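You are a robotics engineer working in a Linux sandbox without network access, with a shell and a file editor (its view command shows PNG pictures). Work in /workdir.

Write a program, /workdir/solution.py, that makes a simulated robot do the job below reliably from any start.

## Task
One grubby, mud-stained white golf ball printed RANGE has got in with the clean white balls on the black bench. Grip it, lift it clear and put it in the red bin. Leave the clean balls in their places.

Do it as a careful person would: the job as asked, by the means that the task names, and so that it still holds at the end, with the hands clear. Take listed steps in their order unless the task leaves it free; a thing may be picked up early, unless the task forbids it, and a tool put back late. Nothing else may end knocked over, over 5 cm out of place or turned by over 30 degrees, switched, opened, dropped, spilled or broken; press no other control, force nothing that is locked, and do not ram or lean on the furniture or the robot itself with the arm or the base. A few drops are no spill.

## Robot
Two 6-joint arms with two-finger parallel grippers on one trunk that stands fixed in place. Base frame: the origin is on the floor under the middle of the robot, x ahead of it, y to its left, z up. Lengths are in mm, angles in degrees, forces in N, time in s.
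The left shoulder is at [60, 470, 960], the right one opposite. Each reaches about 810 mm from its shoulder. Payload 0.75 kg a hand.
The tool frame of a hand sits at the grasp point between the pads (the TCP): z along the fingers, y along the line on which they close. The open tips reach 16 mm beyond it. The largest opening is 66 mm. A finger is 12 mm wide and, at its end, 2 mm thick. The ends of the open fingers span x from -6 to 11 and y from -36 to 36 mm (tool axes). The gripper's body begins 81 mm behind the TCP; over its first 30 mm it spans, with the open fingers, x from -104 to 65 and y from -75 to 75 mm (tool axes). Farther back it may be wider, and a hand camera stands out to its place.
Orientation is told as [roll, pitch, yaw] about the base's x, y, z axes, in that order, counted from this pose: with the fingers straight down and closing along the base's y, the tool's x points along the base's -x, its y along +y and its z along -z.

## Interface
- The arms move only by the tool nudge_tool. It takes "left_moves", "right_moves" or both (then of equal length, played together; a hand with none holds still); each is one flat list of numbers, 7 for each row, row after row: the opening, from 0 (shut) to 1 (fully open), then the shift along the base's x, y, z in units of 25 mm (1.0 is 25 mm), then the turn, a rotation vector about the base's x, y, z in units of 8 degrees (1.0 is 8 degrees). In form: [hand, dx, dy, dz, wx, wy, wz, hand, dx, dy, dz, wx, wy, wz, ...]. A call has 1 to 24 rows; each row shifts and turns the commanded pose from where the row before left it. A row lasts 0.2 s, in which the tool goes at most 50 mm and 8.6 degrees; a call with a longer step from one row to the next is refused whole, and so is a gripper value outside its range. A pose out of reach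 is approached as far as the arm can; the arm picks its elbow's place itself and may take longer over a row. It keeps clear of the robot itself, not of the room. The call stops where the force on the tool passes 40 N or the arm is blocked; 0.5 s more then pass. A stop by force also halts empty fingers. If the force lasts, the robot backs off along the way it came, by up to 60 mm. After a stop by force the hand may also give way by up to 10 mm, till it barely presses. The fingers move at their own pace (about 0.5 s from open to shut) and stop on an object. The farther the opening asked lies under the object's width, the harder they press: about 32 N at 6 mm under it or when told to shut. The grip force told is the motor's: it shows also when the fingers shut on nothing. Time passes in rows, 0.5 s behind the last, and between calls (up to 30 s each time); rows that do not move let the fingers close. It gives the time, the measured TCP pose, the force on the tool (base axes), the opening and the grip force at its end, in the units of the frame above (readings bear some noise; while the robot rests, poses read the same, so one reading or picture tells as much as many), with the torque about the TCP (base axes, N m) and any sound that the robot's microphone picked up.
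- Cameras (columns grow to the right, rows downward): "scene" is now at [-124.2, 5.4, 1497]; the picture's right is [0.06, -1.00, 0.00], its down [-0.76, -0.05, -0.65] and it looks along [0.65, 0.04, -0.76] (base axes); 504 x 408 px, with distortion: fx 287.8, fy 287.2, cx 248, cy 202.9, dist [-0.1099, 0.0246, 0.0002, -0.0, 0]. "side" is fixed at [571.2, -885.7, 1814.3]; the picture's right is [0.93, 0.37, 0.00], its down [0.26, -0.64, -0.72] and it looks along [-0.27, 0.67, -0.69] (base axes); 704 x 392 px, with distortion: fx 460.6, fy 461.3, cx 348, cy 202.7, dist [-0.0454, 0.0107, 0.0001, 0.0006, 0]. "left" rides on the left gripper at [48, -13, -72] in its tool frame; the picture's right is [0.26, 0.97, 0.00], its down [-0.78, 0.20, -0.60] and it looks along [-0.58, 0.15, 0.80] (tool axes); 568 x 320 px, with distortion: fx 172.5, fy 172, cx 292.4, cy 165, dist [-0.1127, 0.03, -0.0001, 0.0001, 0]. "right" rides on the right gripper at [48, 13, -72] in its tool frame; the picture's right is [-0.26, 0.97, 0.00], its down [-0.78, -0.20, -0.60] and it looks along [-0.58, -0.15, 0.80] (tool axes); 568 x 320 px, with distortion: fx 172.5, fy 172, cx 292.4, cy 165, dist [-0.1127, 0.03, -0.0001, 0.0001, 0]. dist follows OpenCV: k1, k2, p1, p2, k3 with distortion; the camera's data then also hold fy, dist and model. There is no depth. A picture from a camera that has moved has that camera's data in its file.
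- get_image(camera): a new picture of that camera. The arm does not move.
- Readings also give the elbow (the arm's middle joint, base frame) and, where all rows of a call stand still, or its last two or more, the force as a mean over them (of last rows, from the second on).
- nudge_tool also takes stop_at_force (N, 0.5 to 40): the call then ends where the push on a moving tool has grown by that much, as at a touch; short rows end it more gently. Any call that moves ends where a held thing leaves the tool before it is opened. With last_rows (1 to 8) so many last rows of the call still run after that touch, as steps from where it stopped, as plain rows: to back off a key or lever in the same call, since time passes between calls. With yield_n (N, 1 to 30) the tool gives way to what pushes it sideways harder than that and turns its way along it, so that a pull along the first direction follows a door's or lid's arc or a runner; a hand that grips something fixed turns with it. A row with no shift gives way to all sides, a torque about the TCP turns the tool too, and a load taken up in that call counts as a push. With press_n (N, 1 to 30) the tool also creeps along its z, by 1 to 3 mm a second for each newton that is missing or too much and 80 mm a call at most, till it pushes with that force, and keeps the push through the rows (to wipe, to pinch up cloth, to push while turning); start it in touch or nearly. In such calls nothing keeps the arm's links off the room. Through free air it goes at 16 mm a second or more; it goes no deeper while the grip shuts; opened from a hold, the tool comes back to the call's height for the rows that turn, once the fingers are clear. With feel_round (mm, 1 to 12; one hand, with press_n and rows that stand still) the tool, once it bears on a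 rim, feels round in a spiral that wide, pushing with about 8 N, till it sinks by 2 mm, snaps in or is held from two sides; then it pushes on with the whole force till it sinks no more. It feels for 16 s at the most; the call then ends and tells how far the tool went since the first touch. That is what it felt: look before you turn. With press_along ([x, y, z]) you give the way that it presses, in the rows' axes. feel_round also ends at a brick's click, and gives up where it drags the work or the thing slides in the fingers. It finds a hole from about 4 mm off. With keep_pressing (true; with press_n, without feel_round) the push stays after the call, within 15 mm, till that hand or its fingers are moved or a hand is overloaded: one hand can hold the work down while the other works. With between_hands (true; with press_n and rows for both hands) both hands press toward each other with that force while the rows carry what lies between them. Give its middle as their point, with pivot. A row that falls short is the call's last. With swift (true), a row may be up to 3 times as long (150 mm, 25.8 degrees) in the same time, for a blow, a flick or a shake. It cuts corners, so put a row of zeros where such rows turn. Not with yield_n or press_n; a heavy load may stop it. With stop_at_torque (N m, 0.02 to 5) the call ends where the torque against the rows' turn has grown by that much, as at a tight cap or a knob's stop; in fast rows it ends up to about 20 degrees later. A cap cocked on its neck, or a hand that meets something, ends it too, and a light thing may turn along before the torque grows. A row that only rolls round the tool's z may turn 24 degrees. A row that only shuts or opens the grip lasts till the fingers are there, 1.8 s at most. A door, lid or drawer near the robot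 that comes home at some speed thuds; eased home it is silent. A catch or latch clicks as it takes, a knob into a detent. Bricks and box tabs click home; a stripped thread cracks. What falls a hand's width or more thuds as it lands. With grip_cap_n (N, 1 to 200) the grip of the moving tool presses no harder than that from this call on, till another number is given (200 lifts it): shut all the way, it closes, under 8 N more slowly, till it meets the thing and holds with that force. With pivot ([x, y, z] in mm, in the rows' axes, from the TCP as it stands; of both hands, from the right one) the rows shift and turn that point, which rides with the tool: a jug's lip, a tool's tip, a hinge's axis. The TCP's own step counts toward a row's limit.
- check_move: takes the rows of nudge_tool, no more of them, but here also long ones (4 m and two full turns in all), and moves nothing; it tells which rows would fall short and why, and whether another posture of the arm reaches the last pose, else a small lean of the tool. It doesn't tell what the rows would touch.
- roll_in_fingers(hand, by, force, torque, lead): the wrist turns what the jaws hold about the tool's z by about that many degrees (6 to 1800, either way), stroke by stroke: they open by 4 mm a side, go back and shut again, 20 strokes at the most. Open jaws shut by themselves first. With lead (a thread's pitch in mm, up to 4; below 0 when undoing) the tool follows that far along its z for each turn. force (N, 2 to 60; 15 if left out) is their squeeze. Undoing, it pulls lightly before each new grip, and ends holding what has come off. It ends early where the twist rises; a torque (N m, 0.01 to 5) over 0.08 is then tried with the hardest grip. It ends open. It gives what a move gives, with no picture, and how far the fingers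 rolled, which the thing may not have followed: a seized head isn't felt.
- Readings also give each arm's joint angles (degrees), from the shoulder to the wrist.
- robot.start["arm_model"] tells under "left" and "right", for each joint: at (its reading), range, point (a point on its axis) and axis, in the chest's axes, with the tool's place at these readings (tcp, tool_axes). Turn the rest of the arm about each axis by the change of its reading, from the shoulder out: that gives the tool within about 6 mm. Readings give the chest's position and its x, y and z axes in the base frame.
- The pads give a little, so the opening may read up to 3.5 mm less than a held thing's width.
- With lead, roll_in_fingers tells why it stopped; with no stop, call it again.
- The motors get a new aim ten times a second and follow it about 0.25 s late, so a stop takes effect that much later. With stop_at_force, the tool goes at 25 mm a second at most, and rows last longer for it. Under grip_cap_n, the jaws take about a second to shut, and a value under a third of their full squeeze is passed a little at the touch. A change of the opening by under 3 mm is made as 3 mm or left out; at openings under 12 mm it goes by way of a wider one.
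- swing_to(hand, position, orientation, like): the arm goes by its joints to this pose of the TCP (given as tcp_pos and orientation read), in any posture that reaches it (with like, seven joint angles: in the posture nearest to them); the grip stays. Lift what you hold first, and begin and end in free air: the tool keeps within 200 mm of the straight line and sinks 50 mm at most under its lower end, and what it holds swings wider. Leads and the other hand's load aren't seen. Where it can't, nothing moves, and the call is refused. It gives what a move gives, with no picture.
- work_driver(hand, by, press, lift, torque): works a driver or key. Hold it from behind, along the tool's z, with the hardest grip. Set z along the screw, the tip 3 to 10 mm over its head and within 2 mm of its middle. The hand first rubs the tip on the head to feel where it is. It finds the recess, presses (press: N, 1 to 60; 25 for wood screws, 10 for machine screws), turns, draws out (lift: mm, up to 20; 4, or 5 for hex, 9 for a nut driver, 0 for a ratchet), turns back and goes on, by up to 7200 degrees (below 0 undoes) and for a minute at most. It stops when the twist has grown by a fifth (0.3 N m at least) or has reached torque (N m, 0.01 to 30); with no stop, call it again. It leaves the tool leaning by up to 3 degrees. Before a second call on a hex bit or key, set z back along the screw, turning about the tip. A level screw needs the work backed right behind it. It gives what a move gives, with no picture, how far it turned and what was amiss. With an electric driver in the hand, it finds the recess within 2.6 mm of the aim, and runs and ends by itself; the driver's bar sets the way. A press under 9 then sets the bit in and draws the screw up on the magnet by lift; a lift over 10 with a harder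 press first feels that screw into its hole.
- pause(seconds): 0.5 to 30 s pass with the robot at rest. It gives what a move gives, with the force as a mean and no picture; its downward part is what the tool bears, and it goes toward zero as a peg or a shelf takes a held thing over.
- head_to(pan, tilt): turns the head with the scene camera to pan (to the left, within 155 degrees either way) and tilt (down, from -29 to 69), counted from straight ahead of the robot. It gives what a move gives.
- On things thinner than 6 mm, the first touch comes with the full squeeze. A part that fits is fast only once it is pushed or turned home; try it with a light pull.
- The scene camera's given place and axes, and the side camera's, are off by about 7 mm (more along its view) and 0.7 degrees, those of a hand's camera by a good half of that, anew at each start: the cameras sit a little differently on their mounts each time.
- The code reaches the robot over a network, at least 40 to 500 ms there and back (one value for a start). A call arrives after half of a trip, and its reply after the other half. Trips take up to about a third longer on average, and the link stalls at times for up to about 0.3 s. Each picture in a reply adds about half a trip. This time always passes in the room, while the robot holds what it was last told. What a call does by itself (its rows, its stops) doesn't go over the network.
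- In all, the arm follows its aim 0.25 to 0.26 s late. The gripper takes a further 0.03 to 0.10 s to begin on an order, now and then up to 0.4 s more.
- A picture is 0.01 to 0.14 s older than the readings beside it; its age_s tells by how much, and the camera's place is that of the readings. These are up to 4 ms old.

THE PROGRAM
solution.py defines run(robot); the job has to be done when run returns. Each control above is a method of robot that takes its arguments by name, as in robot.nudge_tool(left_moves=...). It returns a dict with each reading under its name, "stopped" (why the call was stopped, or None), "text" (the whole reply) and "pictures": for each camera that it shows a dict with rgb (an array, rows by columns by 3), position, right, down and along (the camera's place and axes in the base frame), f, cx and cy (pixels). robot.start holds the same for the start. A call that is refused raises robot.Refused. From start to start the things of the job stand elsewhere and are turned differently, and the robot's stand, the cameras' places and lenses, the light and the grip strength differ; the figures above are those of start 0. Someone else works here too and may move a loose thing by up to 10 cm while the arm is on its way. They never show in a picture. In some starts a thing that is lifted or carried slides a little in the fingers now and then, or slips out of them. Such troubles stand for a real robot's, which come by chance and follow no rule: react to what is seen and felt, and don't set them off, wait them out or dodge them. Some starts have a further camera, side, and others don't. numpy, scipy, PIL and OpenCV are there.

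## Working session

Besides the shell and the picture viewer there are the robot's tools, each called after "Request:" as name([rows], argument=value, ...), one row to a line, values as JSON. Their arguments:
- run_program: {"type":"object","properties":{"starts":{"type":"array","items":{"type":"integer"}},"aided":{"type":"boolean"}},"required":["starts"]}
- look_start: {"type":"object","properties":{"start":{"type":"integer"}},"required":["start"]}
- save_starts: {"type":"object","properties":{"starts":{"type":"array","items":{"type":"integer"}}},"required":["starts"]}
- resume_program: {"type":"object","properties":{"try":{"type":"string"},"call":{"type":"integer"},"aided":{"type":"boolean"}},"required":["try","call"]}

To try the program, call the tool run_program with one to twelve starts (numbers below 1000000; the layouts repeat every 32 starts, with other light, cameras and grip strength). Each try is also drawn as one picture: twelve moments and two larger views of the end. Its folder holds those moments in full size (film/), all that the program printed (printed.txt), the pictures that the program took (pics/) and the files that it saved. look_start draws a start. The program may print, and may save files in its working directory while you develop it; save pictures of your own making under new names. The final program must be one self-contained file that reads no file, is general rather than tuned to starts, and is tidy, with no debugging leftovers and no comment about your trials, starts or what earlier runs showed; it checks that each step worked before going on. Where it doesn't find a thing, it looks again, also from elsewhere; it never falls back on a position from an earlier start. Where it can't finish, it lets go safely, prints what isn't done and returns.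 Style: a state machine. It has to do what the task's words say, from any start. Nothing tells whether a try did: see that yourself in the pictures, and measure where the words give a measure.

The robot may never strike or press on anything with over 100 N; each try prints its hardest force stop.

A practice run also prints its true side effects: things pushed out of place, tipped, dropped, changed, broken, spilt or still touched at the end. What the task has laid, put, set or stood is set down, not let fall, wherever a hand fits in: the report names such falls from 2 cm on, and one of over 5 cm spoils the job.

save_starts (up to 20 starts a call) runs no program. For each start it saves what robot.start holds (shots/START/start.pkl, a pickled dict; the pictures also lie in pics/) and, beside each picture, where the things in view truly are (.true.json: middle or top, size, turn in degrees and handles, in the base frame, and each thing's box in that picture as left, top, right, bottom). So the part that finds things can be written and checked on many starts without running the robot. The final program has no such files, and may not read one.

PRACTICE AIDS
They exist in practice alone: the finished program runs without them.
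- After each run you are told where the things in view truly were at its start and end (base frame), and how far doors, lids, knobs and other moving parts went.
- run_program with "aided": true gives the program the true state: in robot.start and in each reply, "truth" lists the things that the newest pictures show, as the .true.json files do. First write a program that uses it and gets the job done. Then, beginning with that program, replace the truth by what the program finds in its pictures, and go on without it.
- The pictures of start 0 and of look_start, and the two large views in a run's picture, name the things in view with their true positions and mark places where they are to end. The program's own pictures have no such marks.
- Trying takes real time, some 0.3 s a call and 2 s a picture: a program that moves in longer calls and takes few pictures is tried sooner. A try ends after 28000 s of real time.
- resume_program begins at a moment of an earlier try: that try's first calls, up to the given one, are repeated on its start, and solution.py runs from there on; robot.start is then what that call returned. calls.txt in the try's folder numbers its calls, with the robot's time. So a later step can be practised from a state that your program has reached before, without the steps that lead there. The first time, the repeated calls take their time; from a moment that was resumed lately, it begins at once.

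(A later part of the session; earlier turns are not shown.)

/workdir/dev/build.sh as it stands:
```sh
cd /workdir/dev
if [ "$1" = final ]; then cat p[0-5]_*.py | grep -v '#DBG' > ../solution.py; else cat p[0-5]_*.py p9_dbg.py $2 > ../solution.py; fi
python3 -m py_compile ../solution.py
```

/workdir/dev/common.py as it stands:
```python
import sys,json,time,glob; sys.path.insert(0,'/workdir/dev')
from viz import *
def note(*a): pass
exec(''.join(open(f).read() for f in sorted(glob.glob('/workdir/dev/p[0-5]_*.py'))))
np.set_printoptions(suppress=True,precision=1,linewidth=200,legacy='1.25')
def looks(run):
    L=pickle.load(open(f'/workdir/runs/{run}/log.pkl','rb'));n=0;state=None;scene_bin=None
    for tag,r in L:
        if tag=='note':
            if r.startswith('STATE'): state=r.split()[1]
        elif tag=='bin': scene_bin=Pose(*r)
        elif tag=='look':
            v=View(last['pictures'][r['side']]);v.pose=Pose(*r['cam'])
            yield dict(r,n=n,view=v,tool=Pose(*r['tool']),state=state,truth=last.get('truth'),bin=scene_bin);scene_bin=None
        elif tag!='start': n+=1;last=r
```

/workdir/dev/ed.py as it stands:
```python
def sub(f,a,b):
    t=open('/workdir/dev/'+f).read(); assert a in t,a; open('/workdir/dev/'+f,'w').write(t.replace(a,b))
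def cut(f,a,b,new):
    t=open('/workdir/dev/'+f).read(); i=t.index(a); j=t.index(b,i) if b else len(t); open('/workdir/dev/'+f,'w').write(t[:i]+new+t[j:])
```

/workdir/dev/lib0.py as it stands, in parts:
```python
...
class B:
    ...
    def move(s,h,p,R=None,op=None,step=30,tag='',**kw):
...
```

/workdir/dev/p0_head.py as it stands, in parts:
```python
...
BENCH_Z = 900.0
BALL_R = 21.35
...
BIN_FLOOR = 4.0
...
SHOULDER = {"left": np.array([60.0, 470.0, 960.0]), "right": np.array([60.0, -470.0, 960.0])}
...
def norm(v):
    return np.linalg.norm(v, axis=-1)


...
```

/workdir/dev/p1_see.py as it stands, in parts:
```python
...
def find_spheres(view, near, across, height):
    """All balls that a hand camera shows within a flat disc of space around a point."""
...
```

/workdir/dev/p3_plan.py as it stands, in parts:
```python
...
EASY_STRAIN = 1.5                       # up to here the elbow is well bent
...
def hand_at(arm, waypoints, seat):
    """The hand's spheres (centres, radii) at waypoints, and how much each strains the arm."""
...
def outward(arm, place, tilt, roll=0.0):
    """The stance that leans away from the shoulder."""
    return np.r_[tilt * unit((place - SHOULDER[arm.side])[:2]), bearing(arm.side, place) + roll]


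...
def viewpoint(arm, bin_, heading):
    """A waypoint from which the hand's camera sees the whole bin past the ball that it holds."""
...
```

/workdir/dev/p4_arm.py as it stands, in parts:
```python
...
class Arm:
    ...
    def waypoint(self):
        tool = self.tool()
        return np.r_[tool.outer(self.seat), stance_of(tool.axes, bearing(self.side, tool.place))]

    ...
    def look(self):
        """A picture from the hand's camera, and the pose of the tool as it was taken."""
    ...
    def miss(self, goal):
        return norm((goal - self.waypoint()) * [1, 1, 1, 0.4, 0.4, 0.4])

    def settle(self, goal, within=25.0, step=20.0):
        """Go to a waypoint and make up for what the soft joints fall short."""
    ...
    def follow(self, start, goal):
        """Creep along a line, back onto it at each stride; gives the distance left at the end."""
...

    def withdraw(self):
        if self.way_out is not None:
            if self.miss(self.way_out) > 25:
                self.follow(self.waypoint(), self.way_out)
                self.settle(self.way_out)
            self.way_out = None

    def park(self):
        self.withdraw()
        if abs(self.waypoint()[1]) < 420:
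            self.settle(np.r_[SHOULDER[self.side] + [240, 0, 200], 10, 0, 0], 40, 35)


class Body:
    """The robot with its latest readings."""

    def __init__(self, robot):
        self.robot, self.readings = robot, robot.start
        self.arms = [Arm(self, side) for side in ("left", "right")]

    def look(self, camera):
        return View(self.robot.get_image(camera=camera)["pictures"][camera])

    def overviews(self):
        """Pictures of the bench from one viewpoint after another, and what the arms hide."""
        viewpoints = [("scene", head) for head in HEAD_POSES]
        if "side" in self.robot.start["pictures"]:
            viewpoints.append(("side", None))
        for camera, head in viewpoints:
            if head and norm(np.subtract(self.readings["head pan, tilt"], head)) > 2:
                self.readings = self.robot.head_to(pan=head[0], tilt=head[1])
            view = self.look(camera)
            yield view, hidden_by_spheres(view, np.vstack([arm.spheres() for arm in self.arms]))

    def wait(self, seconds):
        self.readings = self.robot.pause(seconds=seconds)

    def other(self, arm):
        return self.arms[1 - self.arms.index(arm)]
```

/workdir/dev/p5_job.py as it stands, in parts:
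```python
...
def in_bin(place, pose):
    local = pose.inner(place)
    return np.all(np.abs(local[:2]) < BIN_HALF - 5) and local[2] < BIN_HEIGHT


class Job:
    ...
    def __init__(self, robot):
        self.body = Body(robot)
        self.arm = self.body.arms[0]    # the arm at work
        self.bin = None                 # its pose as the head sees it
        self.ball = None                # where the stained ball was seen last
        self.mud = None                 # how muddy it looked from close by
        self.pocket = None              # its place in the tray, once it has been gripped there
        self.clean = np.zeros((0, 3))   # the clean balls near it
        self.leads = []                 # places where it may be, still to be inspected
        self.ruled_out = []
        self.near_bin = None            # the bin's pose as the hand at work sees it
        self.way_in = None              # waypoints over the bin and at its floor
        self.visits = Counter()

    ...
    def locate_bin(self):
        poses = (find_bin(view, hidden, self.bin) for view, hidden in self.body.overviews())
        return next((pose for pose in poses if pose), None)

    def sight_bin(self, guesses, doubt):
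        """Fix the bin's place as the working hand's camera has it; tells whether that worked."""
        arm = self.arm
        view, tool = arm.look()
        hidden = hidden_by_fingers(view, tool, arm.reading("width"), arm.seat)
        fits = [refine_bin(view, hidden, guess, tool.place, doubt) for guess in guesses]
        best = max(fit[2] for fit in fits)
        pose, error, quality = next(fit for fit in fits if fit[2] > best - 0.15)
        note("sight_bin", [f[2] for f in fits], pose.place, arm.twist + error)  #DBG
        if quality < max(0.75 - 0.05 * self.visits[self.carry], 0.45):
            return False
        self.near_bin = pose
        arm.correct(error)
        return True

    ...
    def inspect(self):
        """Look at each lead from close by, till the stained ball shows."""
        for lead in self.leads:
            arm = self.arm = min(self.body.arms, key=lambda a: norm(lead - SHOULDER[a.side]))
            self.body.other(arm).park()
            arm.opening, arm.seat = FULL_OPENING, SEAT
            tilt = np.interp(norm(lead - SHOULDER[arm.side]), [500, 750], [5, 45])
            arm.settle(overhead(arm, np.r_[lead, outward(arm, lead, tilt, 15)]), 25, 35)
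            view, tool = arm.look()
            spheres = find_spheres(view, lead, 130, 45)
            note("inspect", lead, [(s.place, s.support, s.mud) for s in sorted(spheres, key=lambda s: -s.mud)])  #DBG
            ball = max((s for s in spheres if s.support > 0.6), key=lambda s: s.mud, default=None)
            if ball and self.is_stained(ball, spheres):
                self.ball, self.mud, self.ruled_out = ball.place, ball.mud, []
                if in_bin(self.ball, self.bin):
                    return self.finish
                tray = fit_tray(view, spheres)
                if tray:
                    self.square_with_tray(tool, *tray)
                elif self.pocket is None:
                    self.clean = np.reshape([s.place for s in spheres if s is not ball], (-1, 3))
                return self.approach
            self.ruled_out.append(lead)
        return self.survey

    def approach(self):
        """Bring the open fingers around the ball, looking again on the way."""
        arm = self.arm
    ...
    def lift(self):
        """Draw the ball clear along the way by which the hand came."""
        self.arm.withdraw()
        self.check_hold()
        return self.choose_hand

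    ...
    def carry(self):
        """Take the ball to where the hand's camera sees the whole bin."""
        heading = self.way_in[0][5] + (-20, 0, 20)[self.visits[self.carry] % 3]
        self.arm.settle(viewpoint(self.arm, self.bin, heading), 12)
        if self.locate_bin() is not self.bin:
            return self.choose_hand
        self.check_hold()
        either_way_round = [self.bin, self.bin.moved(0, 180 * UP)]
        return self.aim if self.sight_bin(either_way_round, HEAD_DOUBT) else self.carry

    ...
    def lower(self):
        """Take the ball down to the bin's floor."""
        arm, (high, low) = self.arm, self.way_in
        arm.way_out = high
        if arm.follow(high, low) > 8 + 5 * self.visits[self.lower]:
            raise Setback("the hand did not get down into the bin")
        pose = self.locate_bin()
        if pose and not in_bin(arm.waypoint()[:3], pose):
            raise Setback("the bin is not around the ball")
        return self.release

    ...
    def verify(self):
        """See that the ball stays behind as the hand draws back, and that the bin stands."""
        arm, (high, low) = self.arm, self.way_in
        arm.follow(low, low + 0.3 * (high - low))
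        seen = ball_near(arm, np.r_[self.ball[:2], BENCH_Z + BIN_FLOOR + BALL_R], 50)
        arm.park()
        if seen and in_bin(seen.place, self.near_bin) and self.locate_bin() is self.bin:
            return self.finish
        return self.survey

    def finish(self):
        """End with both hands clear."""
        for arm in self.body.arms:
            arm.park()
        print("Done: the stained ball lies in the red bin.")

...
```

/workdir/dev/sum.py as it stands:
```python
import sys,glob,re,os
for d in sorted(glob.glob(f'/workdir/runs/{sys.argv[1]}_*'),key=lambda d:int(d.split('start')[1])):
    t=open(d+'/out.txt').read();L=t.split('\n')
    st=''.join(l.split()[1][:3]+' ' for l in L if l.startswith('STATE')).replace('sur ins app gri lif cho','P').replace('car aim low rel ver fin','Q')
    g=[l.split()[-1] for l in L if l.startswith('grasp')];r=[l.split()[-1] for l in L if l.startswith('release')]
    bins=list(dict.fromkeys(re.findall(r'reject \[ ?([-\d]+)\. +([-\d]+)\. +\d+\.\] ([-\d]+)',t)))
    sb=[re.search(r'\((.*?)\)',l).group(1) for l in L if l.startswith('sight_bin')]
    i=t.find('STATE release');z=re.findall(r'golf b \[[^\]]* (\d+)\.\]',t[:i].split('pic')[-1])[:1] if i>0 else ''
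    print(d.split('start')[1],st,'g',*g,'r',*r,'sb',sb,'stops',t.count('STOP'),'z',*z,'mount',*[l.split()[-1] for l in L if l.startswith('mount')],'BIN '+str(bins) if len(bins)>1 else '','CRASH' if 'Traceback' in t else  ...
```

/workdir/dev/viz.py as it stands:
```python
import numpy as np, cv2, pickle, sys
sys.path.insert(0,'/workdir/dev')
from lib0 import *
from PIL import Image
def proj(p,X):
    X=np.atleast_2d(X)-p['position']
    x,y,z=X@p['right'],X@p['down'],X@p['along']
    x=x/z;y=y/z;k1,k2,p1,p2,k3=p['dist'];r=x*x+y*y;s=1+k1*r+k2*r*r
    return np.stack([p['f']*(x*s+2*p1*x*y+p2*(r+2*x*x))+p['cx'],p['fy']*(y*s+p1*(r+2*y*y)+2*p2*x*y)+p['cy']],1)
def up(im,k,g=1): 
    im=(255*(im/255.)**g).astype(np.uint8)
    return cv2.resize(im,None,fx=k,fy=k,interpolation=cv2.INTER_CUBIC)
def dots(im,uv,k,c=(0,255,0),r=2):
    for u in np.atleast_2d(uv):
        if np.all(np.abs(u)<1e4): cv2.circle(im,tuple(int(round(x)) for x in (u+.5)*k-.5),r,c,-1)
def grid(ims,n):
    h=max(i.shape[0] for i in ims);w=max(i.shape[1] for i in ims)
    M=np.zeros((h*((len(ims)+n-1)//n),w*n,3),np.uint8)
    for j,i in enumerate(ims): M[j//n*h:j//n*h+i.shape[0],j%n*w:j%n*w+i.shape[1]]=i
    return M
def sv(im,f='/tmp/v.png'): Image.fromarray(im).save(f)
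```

```bash
cd /workdir && python3 dev/sum.py 014 | cut -c1-200; sed -n '/STATE carry/,$p' runs/014_start109/out.txt | grep -v "pic" | sed 's/the force on the tool.*/STOP/; s/the left tool met.*/STOP/' | cut -c1-150 | awk '!/^find_bin/ || n++<14' | head -75
```

```text
34 P Q  g 4.03 r 12.94 sb ['0.95 0.60', '0.88'] stops 0 z mount 0.98  
36 P han Q  g 3.73 r 13.79 sb ['0.94 0.51', '0.94'] stops 0 z mount 0.91 0.91  
47 P han Q  g 1.18 r 12.01 sb ['0.96 0.45', '0.99'] stops 0 z mount 0.90 0.95  
48 P Q  g 3.32 r 11.60 sb ['0.91 0.55', '0.98'] stops 0 z mount 0.90  
49 P han Q  g 2.81 r 13.83 sb ['0.97 0.51', '0.96'] stops 0 z mount 0.96 0.84 0.86  
50 P han Q  g -1.24 r 12.15 sb ['0.93 0.75', '0.89'] stops 0 z mount 0.99 0.89  
51 P han Q  g 4.39 r 12.95 sb ['0.92 0.70', '0.98'] stops 0 z mount 0.89 0.78 0.82 0.71 0.89  
64 P han Q  g 5.63 r 12.61 sb ['0.98 0.75', '0.99'] stops 0 z mount 0.88 0.83 0.90  
65 P han car aim aim low rel ver fin  g 1.26 r 10.52 10.34 sb ['0.92 0.58', '0.99', '0.99'] stops 0 z mount 0.95 0.89  
72 P han car aim aim low rel ver fin  g 4.89 r 8.66 6.95 sb ['0.90 0.75', '0.96', '0.96'] stops 1 z mount 0.94 0.93  
76 P han Q  g 4.39 r 10.37 sb ['0.85 0.54', '0.99'] stops 0 z mount 0.97 0.88  
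109 P han car aim low rel ver sur ins sur ins sur ins sur ins sur ins sur ins sur ins sur ins sur sur  g 4.16 r -2.06 sb ['0.89 0.69', '0.99'] stops 5 z mount 0.93 0.85  
STATE carry
#53 l t 86.50 [ 508.4 159.3 1137.5 39.3 -27.4 41.9] err [ 4. -5.4 -12.9 -1.7 0.9 -0.9] F [ 17.1 -12.3 7.8] w 40.9 
#54 l t 87.70 [ 508.4 159.3 1137.5 39.3 -27.4 41.9] err [-0.7 0. -0.1 -0.1 0.1 0.3] F [ 16.5 -12.1 7.8] w 40.9 
find_bin 0.96 0.90 0.92 [655. 52.6 900. ]
ball_near (([ 4. -0.1 8. ] [ 0.1 -0.3 -0.2] 0.74 0.19))
refine_bin 0.92 0.97 [-17.7 19.8 1.9 3.6 0.9 -1.4]
refine_bin 0.86 0.80 [-16.5 19.8 2.1 3.6 0.8 -1.4]
sight_bin (0.89 0.69) [640.1 72.4 901.9] [ 3.6 0.9 -1.4]
STATE aim
release [ 675.9 39.1 1081.3 57. -33.1 -73.4] [671.3 37. 930.4 38.7 -29.9 -73.4] -2.06
#58 l t 95.80 [ 675.9 39.1 1081.3 57. -33.1 -73.4] err [-3.6 5.8 8.7 -4.1 -1.1 -1.5] F [-20.2 15.2 -6.1] w 40.9 
find_bin 0.96 0.88 0.94 [653.6 51.9 900. ]
refine_bin 0.99 1.00 [ 5.3 -2.7 2. 1. -0.9 -0.6]
sight_bin (0.99) [645.5 69.7 903.9] [ 4.6 0. -2. ]
STATE lower
#61 l t 98.20 [ 681. 36.3 1076. 56.1 -33. -73.4] err [ 1.1 -1.2 -6.9 -0.2 0.3 -0.4] F [13.2 -8.8 6. ] w 40.9 
#62 l t 99.50 [ 680.4 36. 1055.2 53.6 -32.5 -73.4] err [ -0. -2.6 -15.2 -1. 0.5 -0. ] F [ 23.8 -19.5 3.6] w 40.9 
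#63 l t 101.00 [ 679.5 35.6 1025.9 50. -31.9 -73.4] err [-0.1 -0.7 -6.4 -0.3 0.2 -0. ] F [ 28.5 -22.4 2.8] w 40.9 
#64 l t 102.30 [ 678.9 35.3 1005.6 47.6 -31.5 -73.4] err [-1.2 1. 9.6 0.8 0.1 0.4] F [ 9.8 -7.9 -0.8] w 40.9 
#65 l t 103.70 [ 678.8 35.2 1001.1 47. -31.4 -73.4] err [-1.5 1.9 15.4 0.5 -0.7 0.1] F [-26.7 17.8 -7. ] w 40.9 
#66 l t 105.10 [ 678.8 35.3 1002.4 47.2 -31.4 -73.4] err [ 0.2 2.1 3.2 0.5 -0.1 -0. ] F [-28.5 20.8 -6.6] w 40.9 
#67 l t 106.50 [678.5 35.1 991.7 45.9 -31.2 -73.4] err [-0.3 -0.3 1.2 0.1 -0.2 -0.1] F [ 8.4 -6.3 5.8] w 40.9 
#68 l t 107.80 [678.1 34.9 978.9 44.4 -30.9 -73.4] err [-1. -1. 0.5 -0.1 -0.4 -0.2] F [ 7.8 -5.8 5.7] w 40.9 
#69 l t 109.20 [677.7 34.8 965.3 42.7 -30.6 -73.4] err [-0.2 0.7 -0.8 -0.1 0.2 0.1] F [-29.2 19.3 -3.5] w 40.9 
#70 l t 110.60 [677.2 34.5 950.5 40.9 -30.3 -73.4] err [-0.4 -0.7 0.6 0. -0. 0. ] F [-27.3 19. -2.7] w 40.9 
#71 l t 112.00 [676.8 34.4 937.1 39.3 -30. -73.4] err [-0.4 -0. -3.9 -0. 0.4 0.3] F [-19.4 11.1 -1.1] w 40.9 
find_bin 0.98 0.78 0.94 [664.3 51.6 900. ]
STATE release
#73 l open 52.00 [676.3 33.9 938.2 39.1 -30.2 -73.5] F [-22.3 14.8 -1.3] w 51.9 0.1 
STATE verify
#74 l t 115.50 [677.3 34.6 952.2 41.1 -30.3 -73.4] err [ 2.1 1.5 -21. -0.8 1. 0.4] F [ 5. -3. -3.7] w 51.8 
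#75 l t 116.90 [677. 34.5 945.3 40.3 -30.2 -73.4] err [ 0.1 0.5 10.3 0.4 -0.1 0.1] F [-5.9 3.8 -0.4] w 51.9 
#76 l t 118.30 [677.8 34.8 969.6 43.2 -30.7 -73.4] err [ 1.1 -0.6 -22.6 -1.2 1. -0.1] F [ 32.7 -21.3 -0.6] w 51.9 
#77 l t 119.70 [677.5 34.7 961.1 42.2 -30.5 -73.4] err [-0.6 -1.1 2.5 0.1 0. 0. ] F [-6.5 2.4 -8. ] w 51.9 
#78 l t 121.00 [678. 34.9 977.5 44.2 -30.9 -73.4] err [ 2.1 0. -3. -0. 0. -0.1] F [ 33.1 -22.3 1.2] w 51.9 
STOP stopped in row 3 (left hand): STOP
#80 l open 52.00 [677.8 35.8 979.3 44.1 -30.8 -73.4] F [-19.2 13.3 -5.1] w 51.9 0.0 
#80 l t 124.00 [678. 34.9 977.7 44.2 -30.9 -73.4] err [-0.2 0.9 1.6 -0.1 0. -0. ] F [-19.2 13.3 -5.1] w 51.9 
ball_near ()
#82 l t 126.40 [678.3 35.9 993.3 45.8 -31.2 -73.4] err [ 2. 0.2 -16.7 -0.8 0.7 0.2] F [ 7.7 -4.8 -1.4] w 51.9 
STOP stopped in row 4 (left hand): STOP
#84 l open 52.00 [677.8 34.7 985.3 45.1 -30.9 -73.5] F [-19.4 14.2 -4.3] w 51.9 0.1 
#84 l t 129.40 [678.2 35.9 990.7 45.5 -31.1 -73.4] err [-0.3 -1.2 -5.4 -0.4 0.2 -0.1] F [-19.4 14.2 -4.3] w 51.9 
#85 l t 130.80 [678.5 35.9 999.3 46.6 -31.3 -73.4] err [ 1.3 -0.1 -10.8 -0.6 0.6 0.3] F [-3.6 2.5 -3.6] w 51.9 
#86 l t 132.20 [ 678.6 36. 1002.5 47. -31.4 -73.4] err [ 1.4 -1. -8.7 -0.6 0.1 -0.2] F [ 12.3 -10.2 -1.6] w 51.9 
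STOP stopped in row 4 (left hand): STOP
#88 l open 52.00 [ 680.4 35.8 1003. 47.7 -31.2 -73.4] F [13.5 -9.7 4.3] w 51.9 0.0 
#88 l t 135.20 [ 678.7 36. 1007.9 47.6 -31.5 -73.4] err [ 1.7 -0.1 -4.9 0.1 0.3 0. ] F [13.5 -9.7 4.3] w 51.9 
#89 l t 136.70 [ 679.1 36. 1017. 48.8 -31.7 -73.4] err [ 1.7 -0.1 -6.9 -0.6 0.2 -0. ] F [ 20. -14.7 5.2] w 51.9 
STOP stopped in row 4 (left hand): STOP
#91 l open 52.00 [ 680.5 36.7 1010.1 48.9 -30.9 -73.3] F [-22. 16.7 -6.5] w 51.9 0.2 
#91 l t 139.60 [ 679.3 36.1 1024.2 49.7 -31.8 -73.4] err [ 1.2 0.6 -14.1 -0.8 0.9 0.1] F [-22. 16.7 -6.5] w 51.9 
#92 l t 141.00 [ 679.3 36.1 1024.1 49.7 -31.8 -73.4] err [ 1. 0.2 -6.7 -0.3 0.7 0.1] F [-15.7 13.4 -5.5] w 51.9 
#93 l t 142.40 [ 679.5 36.1 1031.4 50.6 -32. -73.4] err [ 1.9 -2. -17.6 -1. 0.3 -0.2] F [ 30.4 -22.9 3.4] w 51.9 
#94 l t 143.80 [ 679.4 36.1 1027.9 50.1 -31.9 -73.4] err [ 1.2 0.2 -4.9 -0.3 0.6 0.2] F [ 20.8 -15. 0.3] w 51.9 
#95 l t 145.20 [ 679.7 36.1 1037.1 51.3 -32.1 -73.4] err [ 1.1 -0.9 3.1 0.2 -0.2 0. ] F [ 28.9 -21.9 3.6] w 51.9 
#96 l t 146.70 [ 680.3 36.2 1054.2 53.4 -32.5 -73.4] err [ 0.6 -0.9 -0.1 -0.2 -0.4 -0.3] F [ 30.8 -22.3 4.4] w 51.9 
#97 l t 148.10 [ 680.8 36.3 1068. 55.1 -32.8 -73.4] err [ 0. 1.3 -2.1 -0. 0.1 0. ] F [-0.7 1.6 -7.7] w 51.9 
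#98 l t 149.50 [ 681.1 36.4 1079.9 56.6 -33.1 -73.4] err [-3.9 2.4 30.4 1.8 -1.2 0.2] F [-13.7 11.4 -3.8] w 51.9 
#99 l t 150.90 [ 681.3 36.4 1083.4 57. -33.1 -73.4] err [-0.3 -0.6 8.4 0.7 -0.6 0. ] F [-6.6 5.9 1.4] w 51.9 
STOP stopped in row 3 (left hand): STOP
#101 l open 52.00 [ 670.6 46.5 1043. 52. -29.8 -70.5] F [-20.2 16.6 -4.7] w 51.9 0.0 
#101 l t 153.50 [ 300. 470. 1160. 10. 0. 0.] err [ 370.6 -423.5 -117. 42. -29.8 -70.5] F [-20.2 16.6 -4.7] w 51.9 
#102 l t 157.90 [ 300. 470. 1160. 10. 0. 0.] err [ 1.4 -1.5 2.9 -1.1 0.8 0.4] F [ 2.7 -0.5 -8.4] w 51.9 
STATE survey
find_bin 0.96 0.84 0.82 [642.7 56.3 900. ]
STATE inspect
#105 l t 161.20 [ 499.5 530.2 1081.3 5. 0.7 22.8] err [-1.9 -1.9 4.9 1.2 0.7 -0.6] F [-19. -3. -10.7] w 65.8 
inspect [511.3 531.9 945. ] (([621.3 496.1 940.1] 0.61 0.02) ([615.3 546.7 950.9] 1.00 0.01) ([616.3 443.6 942.8] 0.74 0.01) ([614.8 596.8 955.1] 0.79
#107 r t 164.90 [ 553.7 -408.2 1081.3 8.7 1.1 22.1] err [-0.9 -0.5 -4.3 -0.2 -0.1 -0.3] F [-22.9 -3.2 -11.4] w 65.8 
inspect [ 578.3 -405.1 921.4] (([ 611.9 -517.6 946.7] 0.85 0.04) ([ 611.8 -312. 944.6] 0.69 0.02) ([ 611.6 -466. 946.7] 1.00 0.02) ([ 611. -415. 947.3
#109 r t 168.40 [ 300. -470. 1160. 10. 0. 0.] err [ 5.2 1.9 2.4 -0.2 -0. 0.6] F [10.9 0. 8.9] w 65.8 
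#110 l t 169.80 [ 528.8 547.2 1081.3 4.9 0.8 24.3] err [-1.2 1.3 -1. -0.1 0.2 0.1] F [-21.9 -5.6 -12.8] w 65.8 
inspect [542.7 549.5 921.4] (([615.8 495.6 943.2] 0.76 0.01) ([615.2 444.5 941.3] 1.00 0.01) ([614.7 546.9 949.2] 0.92 0.01) ([614.2 597.2 953.5] 1.00
#112 l t 173.90 [ 562.3 140.1 1081.3 37.6 -24.7 -18.3] err [-3. 2.6 -4.8 -0.8 0.5 0.4] F [-16.1 10.9 -5.4] w 65.8 
```

View /workdir/runs/014_start109/film.png

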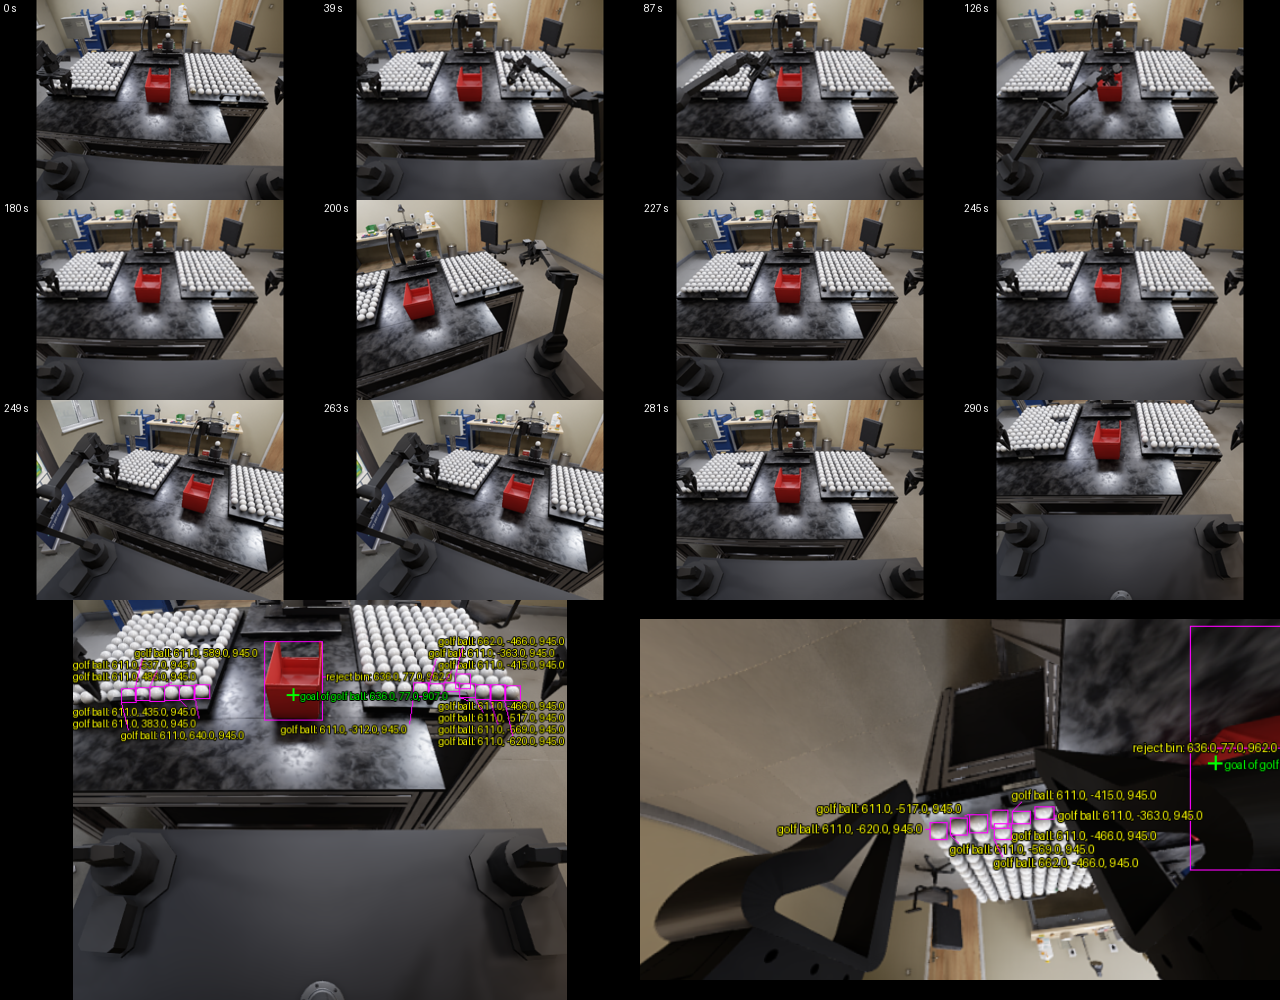

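```bash
cd /workdir && python3 - <<'E'
exec(open('dev/ed.py').read())
cut('p4_arm.py','    def withdraw(self):','''

class Body''','''    def withdraw(self):
        """Leave a tight place by the way in, and get ready for a long move."""
        if self.way_out is not None:
            if self.miss(self.way_out) > 25:
                self.follow(self.waypoint(), self.way_out)
                self.settle(self.way_out)
            self.way_out = None
        # A stretched elbow sticks and lets the hand dip, so it is bent first, on the rise.
        here = self.waypoint()
        if hand_at(self, here[None], self.seat)[2][0] > 0.6 * EASY_STRAIN:
            self.follow(here, here + np.r_[-outward(self, here[:3], 65)[:2], 70, 0, 0, 0])

    def park(self):
        """Take the hand out of the way and out of the head's sight of the bench."""
        self.withdraw()
        if abs(self.waypoint()[1]) < 420:
            self.settle(np.r_[SHOULDER[self.side] + [240, 0, 200], 10, 0, 0], 40, 35)
''')
sub('p5_job.py','''        arm = self.arm
        pose = self.locate_bin()
        if pose is not self.bin:''','''        arm = self.arm
        arm.withdraw()
        pose = self.locate_bin()
        if pose is not self.bin:''')
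sub('p5_job.py','''        self.arm.settle(viewpoint(''','''        self.arm.withdraw()
        self.arm.settle(viewpoint(''')
sub('p5_job.py','''        if pose and not in_bin(arm.waypoint()[:3], pose):''','''        if pose and pose is not self.bin and not in_bin(arm.waypoint()[:3], pose):''')
cut('p5_job.py','''        arm.follow(low, low + 0.3''','''    def finish''','''        on_floor = np.r_[self.ball[:2], BENCH_Z + BIN_FLOOR + BALL_R]
        for share in (0.3, 0.65, 1.0):
            arm.follow(low, low + share * (high - low))
            seen = [sphere for sphere in find_spheres(arm.look()[0], on_floor, 150, 25)
                    if sphere.mud > -0.2 and in_bin(sphere.place, self.near_bin)]
            note("verify_seen", [(s.place - on_floor, s.support, s.mud) for s in seen])  #DBG
            if seen:
                break
        arm.park()
        pose = self.locate_bin()
        self.left_in_bin = pose is self.bin or (pose is not None and in_bin(self.ball, pose))
        return self.finish if seen and self.left_in_bin else self.survey

''')
sub('p5_job.py','''            self.ruled_out.append(lead)
        return self.survey''','''            self.ruled_out.append(lead)
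        if self.left_in_bin:
            print("The ball was let go inside the bin, where it is hidden; it shows nowhere else.")
            return self.finish
        return self.survey''')
sub('p5_job.py','''                    return self.finish
                tray =''','''                    return self.finish
                self.left_in_bin = False
                tray =''')
sub('p5_job.py','''        self.visits = Counter()''','''        self.left_in_bin = False        # whether the fingers let go of it on the bin's floor
        self.visits = Counter()''')
sub('p5_job.py','''whether the fingers let go of it on the bin's floor''','''whether the ball was let go on the bin's floor''')
E
sh dev/build.sh; cat > /tmp/a.py <<'E'
exec(open('/workdir/dev/common.py').read())
import os,re
from multiprocessing import Pool
def one(d):
    t=open(d+'/out.txt').read()
    if 'STATE verify' not in t: return
    p=np.array(re.search(r'STATE release\n.*?\[([^\]]*)\]',t).group(1).split(),float)[:3];p[2]=925
    l=next(l for l in looks(os.path.basename(d)) if l['state']=='verify')
    S=find_spheres(l['view'],p,150,25)
    return os.path.basename(d),[(int(norm(s.place-p)),round(float(s.support),2),round(float(s.mud),2)) for s in S]
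with Pool() as p: R=[r for r in p.map(one,sorted(glob.glob('/workdir/runs/01[134]_*'))) if r]
print(len(R));[print(r) for r in R if len(r[1])!=1 or r[1][0][0]>25 or r[1][0][2]<.04]
E
python3 /tmp/a.py
```

```text
32
('011_start11', [(5, 0.86, 0.07), (117, 0.6, -0.13)])
('011_start2', [(2, 0.83, 0.05), (78, 0.5, -1.78), (130, 0.49, -0.1)])
('013_start13', [(14, 0.88, 0.11), (133, 0.61, -0.09)])
('013_start37', [(5, 0.82, 0.06), (143, 0.69, -0.1)])
('013_start38', [(2, 0.72, 0.05), (99, 0.51, -2.68), (106, 0.51, -0.19)])
('013_start39', [(5, 0.82, 0.08), (126, 0.56, -0.15), (149, 0.47, -2.63)])
('013_start40', [(4, 0.76, 0.1), (120, 0.58, -0.09)])
('013_start45', [(13, 0.75, 0.11), (119, 0.53, -0.04)])
('014_start109', [])
('014_start34', [(1, 0.79, 0.03)])
('014_start48', [(5, 0.82, 0.07), (145, 0.5, -0.03)])
('014_start50', [(6, 0.78, 0.13), (120, 0.47, -0.07)])
('014_start72', [(15, 0.86, 0.15), (115, 0.56, -0.07)])
```

Request:
run_program(starts=[109,141,173,13,104,97])

```text
start 109: the program ran to its end; ended at 190 s after 127 calls; force stops 10, the hardest at 40 N; side effects: none; picture: runs/015_start109/film.png
truly, at the start (base frame, mm): golf ball middle [611.0, -158.0, 945.0], turned 92.0 degrees; reject bin middle [647.0, 70.0, 962.0], turned 90.0 degrees; golf ball middle [611.0, 486.0, 945.0], turned 41.0 degrees; golf ball middle [611.0, -466.0, 945.0], turned 119.0 degrees; golf ball middle [611.0, 435.0, 945.0], turned -161.0 degrees; golf ball middle [611.0, -517.0, 945.0], turned -130.0 degrees; golf ball middle [611.0, -415.0, 945.0], turned 5.0 degrees; golf ball middle [611.0, 537.0, 945.0], turned -124.0 degrees; golf ball middle [611.0, 383.0, 945.0], turned -79.0 degrees; golf ball middle [611.0, -569.0, 945.0],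 turned 88.0 degrees; golf ball middle [611.0, -363.0, 945.0], turned -52.0 degrees; golf ball middle [611.0, 589.0, 945.0], turned 48.0 degrees; golf ball middle [611.0, -620.0, 945.0], turned 103.0 degrees; golf ball middle [611.0, -312.0, 945.0], turned 159.0 degrees; golf ball middle [611.0, 640.0, 945.0], turned 90.0 degrees; golf ball middle [662.0, 486.0, 945.0], turned 142.0 degrees
truly, at the end (base frame, mm): golf ball middle [675.0, 44.0, 925.0], turned 127.0 degrees; reject bin middle [647.0, 70.0, 962.0], turned 90.0 degrees; golf ball middle [611.0, -466.0, 945.0], turned 119.0 degrees; golf ball middle [611.0, 486.0, 945.0], turned 41.0 degrees; golf ball middle [611.0, -517.0, 945.0], turned -130.0 degrees; golf ball middle [611.0, 435.0, 945.0], turned -161.0 degrees; golf ball middle [611.0, -415.0, 945.0], turned 5.0 degrees; golf ball middle [611.0, 537.0, 945.0], turned -124.0 degrees; golf ball middle [611.0, -569.0, 945.0], turned 88.0 degrees; golf ball middle [611.0, 383.0, 945.0], turned -79.0 degrees; golf ball middle [611.0, -363.0, 945.0], turned -52.0 degrees; golf ball middle [611.0, 589.0, 945.0], turned 48.0 degrees; golf ball middle [611.0, -620.0, 945.0], turned 103.0 degrees; golf ball middle [611.0, -312.0, 945.0], turned 159.0 degrees; golf ball middle [611.0, 640.0, 945.0], turned 90.0 degrees; golf ball middle [662.0, -466.0, 945.0], turned 27.0 degrees
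Done: the stained ball lies in the red bin.

start 141: the program ran to its end; ended at 204 s after 127 calls; force stops 10, the hardest at 40 N; side effects: none; picture: runs/015_start141/film.png
truly, at the start (base frame, mm): golf ball middle [611.0, -158.0, 945.0], turned 92.0 degrees; reject bin middle [647.0, 70.0, 962.0], turned 90.0 degrees; golf ball middle [611.0, 486.0, 945.0], turned 41.0 degrees; golf ball middle [611.0, -466.0, 945.0], turned 119.0 degrees; golf ball middle [611.0, 435.0, 945.0], turned -161.0 degrees; golf ball middle [611.0, -517.0, 945.0], turned -130.0 degrees; golf ball middle [611.0, -415.0, 945.0], turned 5.0 degrees; golf ball middle [611.0, 537.0, 945.0], turned -124.0 degrees; golf ball middle [611.0, 383.0, 945.0], turned -79.0 degrees; golf ball middle [611.0, -569.0, 945.0], turned 88.0 degrees; golf ball middle [611.0, -363.0, 945.0], turned -52.0 degrees; golf ball middle [611.0, 589.0, 945.0], turned 48.0 degrees; golf ball middle [611.0, -620.0, 945.0], turned 103.0 degrees; golf ball middle [611.0, -312.0, 945.0], turned 159.0 degrees; golf ball middle [611.0, 640.0, 945.0], turned 90.0 degrees; golf ball middle [662.0, 486.0, 945.0], turned 142.0 degrees
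truly, at the end (base frame, mm): golf ball middle [679.0, 44.0, 925.0], turned 121.0 degrees; reject bin middle [647.0, 70.0, 962.0], turned 90.0 degrees; golf ball middle [611.0, -466.0, 945.0], turned 119.0 degrees; golf ball middle [611.0, 486.0, 945.0], turned 41.0 degrees; golf ball middle [611.0, -517.0, 945.0], turned -130.0 degrees; golf ball middle [611.0, 435.0, 945.0], turned -161.0 degrees; golf ball middle [611.0, -415.0, 945.0], turned 5.0 degrees; golf ball middle [611.0, 537.0, 945.0], turned -124.0 degrees; golf ball middle [611.0, -569.0, 945.0], turned 88.0 degrees; golf ball middle [611.0, 383.0, 945.0], turned -79.0 degrees; golf ball middle [611.0, -363.0, 945.0], turned -52.0 degrees; golf ball middle [611.0, 589.0, 945.0], turned 48.0 degrees; golf ball middle [611.0, -620.0, 945.0], turned 103.0 degrees; golf ball middle [611.0, -312.0, 945.0], turned 159.0 degrees; golf ball middle [611.0, 640.0, 945.0], turned 90.0 degrees; golf ball middle [662.0, -466.0, 945.0], turned 27.0 degrees
Done: the stained ball lies in the red bin.

start 173: the program ran to its end; ended at 207 s after 132 calls; force stops 10, the hardest at 40 N; side effects: none; picture: runs/015_start173/film.png
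truly, at the start (base frame, mm): golf ball middle [611.0, -158.0, 945.0], turned 92.0 degrees; reject bin middle [647.0, 70.0, 962.0], turned 90.0 degrees; golf ball middle [611.0, 486.0, 945.0], turned 41.0 degrees; golf ball middle [611.0, -466.0, 945.0], turned 119.0 degrees; golf ball middle [611.0, 435.0, 945.0], turned -161.0 degrees; golf ball middle [611.0, -517.0, 945.0], turned -130.0 degrees; golf ball middle [611.0, -415.0, 945.0], turned 5.0 degrees; golf ball middle [611.0, 537.0, 945.0], turned -124.0 degrees; golf ball middle [611.0, 383.0, 945.0], turned -79.0 degrees; golf ball middle [611.0, -569.0, 945.0], turned 88.0 degrees; golf ball middle [611.0, -363.0, 945.0], turned -52.0 degrees; golf ball middle [611.0, 589.0, 945.0], turned 48.0 degrees; golf ball middle [611.0, -620.0, 945.0], turned 103.0 degrees; golf ball middle [611.0, -312.0, 945.0], turned 159.0 degrees; golf ball middle [611.0, 640.0, 945.0], turned 90.0 degrees; golf ball middle [662.0, 486.0, 945.0], turned 142.0 degrees
truly, at the end (base frame, mm): golf ball middle [679.0, 43.0, 925.0], turned 125.0 degrees; reject bin middle [647.0, 70.0, 962.0], turned 90.0 degrees; golf ball middle [611.0, -466.0, 945.0], turned 119.0 degrees; golf ball middle [611.0, -517.0, 945.0], turned -130.0 degrees; golf ball middle [611.0, -415.0, 945.0], turned 5.0 degrees; golf ball middle [611.0, 486.0, 945.0], turned 41.0 degrees; golf ball middle [611.0, 435.0, 945.0], turned -161.0 degrees; golf ball middle [611.0, 537.0, 945.0], turned -124.0 degrees; golf ball middle [611.0, -569.0, 945.0], turned 88.0 degrees; golf ball middle [611.0, -363.0, 945.0], turned -52.0 degrees; golf ball middle [611.0, 383.0, 945.0], turned -79.0 degrees; golf ball middle [611.0, 589.0, 945.0], turned 48.0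 degrees; golf ball middle [611.0, -620.0, 945.0], turned 103.0 degrees; golf ball middle [611.0, -312.0, 945.0], turned 159.0 degrees; golf ball middle [611.0, 640.0, 945.0], turned 90.0 degrees; golf ball middle [662.0, -466.0, 945.0], turned 27.0 degrees
Done: the stained ball lies in the red bin.

start 13: the program ran to its end; ended at 203 s after 113 calls; force stops 2, the hardest at 40 N; side effects: none; picture: runs/015_start13/film.png
truly, at the start (base frame, mm): golf ball middle [611.0, -158.0, 945.0], turned 92.0 degrees; reject bin middle [647.0, 70.0, 962.0], turned 90.0 degrees; golf ball middle [611.0, 486.0, 945.0], turned 41.0 degrees; golf ball middle [611.0, -466.0, 945.0], turned 119.0 degrees; golf ball middle [611.0, 435.0, 945.0], turned -161.0 degrees; golf ball middle [611.0, -517.0, 945.0], turned -130.0 degrees; golf ball middle [611.0, -415.0, 945.0], turned 5.0 degrees; golf ball middle [611.0, 537.0, 945.0], turned -124.0 degrees; golf ball middle [611.0, 383.0, 945.0], turned -79.0 degrees; golf ball middle [611.0, -569.0, 945.0], turned 88.0 degrees; golf ball middle [611.0, -363.0, 945.0], turned -52.0 degrees; golf ball middle [611.0, 589.0, 945.0], turned 48.0 degrees; golf ball middle [611.0, -620.0, 945.0], turned 103.0 degrees; golf ball middle [611.0, -312.0, 945.0], turned 159.0 degrees; golf ball middle [611.0, 640.0, 945.0], turned 90.0 degrees; golf ball middle [662.0, 486.0, 945.0], turned 142.0 degrees
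truly, at the end (base frame, mm): golf ball middle [713.0, 101.0, 925.0], turned 27.0 degrees; reject bin middle [647.0, 70.0, 962.0], turned 90.0 degrees; golf ball middle [611.0, -466.0, 945.0], turned 119.0 degrees; golf ball middle [611.0, -517.0, 945.0], turned -130.0 degrees; golf ball middle [611.0, -415.0, 945.0], turned 5.0 degrees; golf ball middle [611.0, 486.0, 945.0], turned 41.0 degrees; golf ball middle [611.0, 435.0, 945.0], turned -161.0 degrees; golf ball middle [611.0, 537.0, 945.0], turned -124.0 degrees; golf ball middle [611.0, -569.0, 945.0], turned 88.0 degrees; golf ball middle [611.0, 383.0, 945.0], turned -79.0 degrees; golf ball middle [611.0, -363.0, 945.0], turned -52.0 degrees; golf ball middle [611.0, 589.0, 945.0], turned 48.0 degrees; golf ball middle [611.0, -620.0, 945.0], turned 103.0 degrees; golf ball middle [611.0, -312.0, 945.0], turned 159.0 degrees; golf ball middle [611.0, 640.0, 945.0], turned 90.0 degrees; golf ball middle [662.0, -466.0, 945.0], turned 27.0 degrees
Done: the stained ball lies in the red bin.

start 104: the program ran to its end; ended at 214 s after 108 calls; force stops 1, the hardest at 40 N; side effects: none; picture: runs/015_start104/film.png
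truly, at the start (base frame, mm): golf ball middle [611.0, -258.0, 945.0], turned 92.0 degrees; reject bin middle [511.0, 28.0, 962.0], turned 4.0 degrees; golf ball middle [610.0, 489.0, 945.0], turned 48.0 degrees; golf ball middle [610.0, 438.0, 945.0], turned -124.0 degrees; golf ball middle [610.0, 540.0, 945.0], turned 90.0 degrees; golf ball middle [610.0, 386.0, 945.0], turned 41.0 degrees; golf ball middle [610.0, 592.0, 945.0], turned -77.0 degrees; golf ball middle [610.0, 335.0, 945.0], turned -161.0 degrees; golf ball middle [610.0, 643.0, 945.0], turned -55.0 degrees; golf ball middle [662.0, 489.0, 945.0], turned -170.0 degrees; golf ball middle [610.0, 284.0, 945.0], turned -79.0 degrees; golf ball middle [662.0, 438.0, 945.0], turned 46.0 degrees; golf ball middle [662.0, 540.0, 945.0], turned -139.0 degrees; golf ball middle [611.0, -309.0, 945.0], turned -128.0 degrees; golf ball middle [662.0, 386.0, 945.0], turned 142.0 degrees; golf ball middle [662.0, 592.0, 945.0], turned 27.0 degrees
truly, at the end (base frame, mm): golf ball middle [508.0, -18.0, 925.0], turned 61.0 degrees; reject bin middle [511.0, 28.0, 963.0], turned 4.0 degrees; golf ball middle [611.0, -463.0, 945.0], turned -52.0 degrees; golf ball middle [611.0, -514.0, 945.0], turned 5.0 degrees; golf ball middle [610.0, 489.0, 945.0], turned 48.0 degrees; golf ball middle [611.0, -412.0, 945.0], turned 159.0 degrees; golf ball middle [610.0, 438.0, 945.0], turned -124.0 degrees; golf ball middle [610.0, 540.0, 945.0], turned 90.0 degrees; golf ball middle [611.0, -566.0, 945.0], turned 119.0 degrees; golf ball middle [610.0, 386.0, 945.0], turned 41.0 degrees; golf ball middle [611.0, -360.0, 945.0], turned 146.0 degrees; golf ball middle [610.0, 592.0, 945.0], turned -77.0 degrees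; golf ball middle [611.0, -617.0, 945.0], turned -130.0 degrees; golf ball middle [610.0, 335.0, 945.0], turned -161.0 degrees; golf ball middle [611.0, -309.0, 945.0], turned -128.0 degrees; golf ball middle [610.0, 643.0, 945.0], turned -55.0 degrees
Done: the stained ball lies in the red bin.

start 97: the program ran to its end; ended at 156 s after 101 calls; force stops 0; side effects: none; picture: runs/015_start97/film.png
truly, at the start (base frame, mm): golf ball middle [661.0, -208.0, 945.0], turned 92.0 degrees; reject bin middle [572.0, 80.0, 962.0], turned -87.0 degrees; golf ball middle [661.0, 487.0, 945.0], turned -124.0 degrees; golf ball middle [661.0, 436.0, 945.0], turned 41.0 degrees; golf ball middle [661.0, 539.0, 945.0], turned 48.0 degrees; golf ball middle [661.0, 385.0, 945.0], turned -161.0 degrees; golf ball middle [661.0, 590.0, 945.0], turned 90.0 degrees; golf ball middle [661.0, 333.0, 945.0], turned -79.0 degrees
truly, at the end (base frame, mm): golf ball middle [558.0, 49.0, 925.0], turned 130.0 degrees; reject bin middle [571.0, 80.0, 963.0], turned -87.0 degrees; golf ball middle [661.0, -465.0, 945.0], turned 5.0 degrees; golf ball middle [661.0, -516.0, 945.0], turned 119.0 degrees; golf ball middle [661.0, 487.0, 945.0], turned -124.0 degrees; golf ball middle [661.0, 436.0, 945.0], turned 41.0 degrees; golf ball middle [661.0, -413.0, 945.0], turned -52.0 degrees; golf ball middle [661.0, 539.0, 945.0], turned 48.0 degrees; golf ball middle [661.0, -567.0, 945.0], turned -130.0 degrees; golf ball middle [661.0, 385.0, 945.0], turned -161.0 degrees
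Done: the stained ball lies in the red bin.
```

```bash
cd /workdir && python3 dev/sum.py 015 | cut -c1-200; grep -h "verify_seen" runs/015_*/out.txt | cut -c1-120; for s in 13 104 109 141 173 97; do grep -A1 "STATE release" runs/015_start$s/out.txt | tail -1 | cut -c1-80; done;  sed -n '/STATE carry/,/STATE release/p' runs/015_start104/out.txt | grep -v "pic\|_bin" | sed 's/stopped in.*/STOP/' | cut -c1-140 | head -8; grep -B1 -A2 "^STOP" runs/015_start104/out.txt | cut -c1-140;  sed -n '/STATE lower/,/STATE release/p' runs/015_start13/out.txt | grep -v "pic\|_bin" | sed 's/stopped in.*/STOP/' | cut -c1-140 | tail -7
```

```text
13 P han car aim low rel ver sur ins fin  g 1.69 r -19.81 sb ['0.93 0.81', '0.98'] stops 2 z mount 0.94 0.91  
97 P han Q  g 1.33 r 10.71 sb ['0.90 0.64', '0.93'] stops 0 z mount 0.91 0.96  
104 P han Q  g 6.06 r 7.33 sb ['0.91 0.77', '0.93'] stops 1 z mount 0.95 0.92  
109 P han Q  g 4.43 r 0.97 sb ['0.86 0.71', '0.99'] stops 10 z mount 0.93 0.88  
141 P han Q  g 2.92 r -8.00 sb ['0.94 0.71', '0.99'] stops 10 z mount 0.95 0.85  
173 P han Q  g 3.25 r -8.67 sb ['0.95 0.69', '0.98'] stops 10 z mount 0.97 0.92  
verify_seen (([ 4.3 -5.5 2. ] 0.79 0.06))
verify_seen (([5.9 6.5 5.3] 0.78 0.06))
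verify_seen ()
verify_seen ()
verify_seen ()
verify_seen (([5.2 7.7 5.7] 0.68 0.11))
verify_seen (([6. 6. 5.7] 0.71 0.14))
verify_seen (([-2. -0.9 -0.2] 0.86 0.09))
#70 l open 52.00 [678.6 46.4 957.4 49. -21.4 -62.9] F [-15.9 14.2 -0.6] w 52.1 0
#80 l open 52.00 [ 506.9 -8.4 934. -2.5 -39.2 -147. ] F [-12.5 9.8 1.4] w 52.0 0
#75 l open 52.00 [670.6 39.6 936.9 38.1 -30.1 -73.5] F [ 8.1 -5.9 4.5] w 52.2 0.
#75 l open 52.00 [675.7 35.7 942.4 40.8 -30.8 -72.8] F [ 3.4 -3.6 4.3] w 52.1 0.
#75 l open 52.00 [672.3 36.9 941.5 40.2 -30.2 -74. ] F [-27.4 19. -2.6] w 51.9 0
#84 l open 52.00 [561.8 55.3 921.9 24.6 -19.3 -62.5] F [ 5. -3.5 9.7] w 51.9 0.1
STATE carry
#55 l t 114.50 [ 416. 140.7 1170.9 27.2 -26.6 33.6] err [ 5.4 -5.1 -15.6 -1.2 1.5 -0.5] F [ 1.9 0.3 -8.6] w 40.9 
#56 l t 116.00 [ 416. 140.7 1170.9 27.2 -26.6 33.6] err [-0.5 -0.2 1.7 0.1 0.2 0.2] F [ 5.8 -4. -1.8] w 40.9 
ball_near (([ 1.4 -0.6 6.8] [-0.9 0. 1.6] 0.72 0.21))
STATE aim
release [ 517.1 5.8 1081.3 10.1 -48.7 -146.9] [ 504. -12.5 930.2 -2.3 -39.2 -146.9] 7.33
#61 l t 129.70 [ 517.1 5.8 1081.3 10.1 -48.7 -146.9] err [-5.4 4.2 12.2 -3.2 3.3 -0.5] F [-24.3 16.6 -11.2] w 40.9 
#62 l t 131.20 [ 517.1 5.8 1081.3 10.1 -48.7 -146.9] err [ 5.3 -2.4 -23.4 -1.1 1.3 0.4] F [ 30.4 -22. 8.5] w 40.9 
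#81 l t 162.70 [ 509. -6.6 947.7 -1.2 -40. -146.9] err [ 0.1 -2. -11.2 -0.7 0.7 0. ] F [13.8 -8.5 0.5] w 52.0 
STOP stopped in row 4 (left hand): the force on the tool passed its limit at 40 N (the readings are from after the stop); the commanded pose
#83 l open 52.00 [ 508.1 -7.1 937.7 -2. -39.3 -146.8] F [-18.5 14.2 -4.5] w 52.0 0.0 
#83 l t 166.80 [ 509.2 -6.3 950.4 -1. -40.2 -146.9] err [ -1. -0.8 -12.7 -0.9 0.8 0.2] F [-18.5 14.2 -4.5] w 52.0 
#63 l t 115.20 [ 679. 49.8 1022.3 56.5 -25.6 -63.1] err [-0.1 0. 0.2 0.1 -0.1 0.1] F [-20.1 16.4 -2.8] w 41.0 
#64 l t 116.80 [ 678.7 49.4 1008.5 54.9 -24.7 -63.1] err [ 0.2 0.4 1.1 0.3 -0. -0. ] F [-7.2 4.6 1.4] w 41.0 
#65 l t 118.30 [678.5 49. 995.7 53.5 -23.9 -63.1] err [-1.7 0.2 -0.9 -0.2 -0.1 -0.1] F [-13.5 11.2 -0.2] w 41.0 
#66 l t 119.90 [678.2 48.6 980.7 51.8 -23. -63.1] err [ 0.3 1.6 -2.7 -0.3 -0.1 -0.4] F [-16.6 12.6 -1.2] w 41.0 
#67 l t 121.50 [677.9 48.1 964.2 50. -22. -63.1] err [ 1.6 0.9 0.5 -0. 0.6 0.2] F [-25.8 21.5 -3.4] w 41.0 
#68 l t 123.10 [677.8 47.9 955.9 49.1 -21.5 -63.1] err [ 0.7 -1.8 -1.4 0.1 -0.2 0.2] F [ 9.4 -8.1 4.2] w 41.0 
STATE release
```

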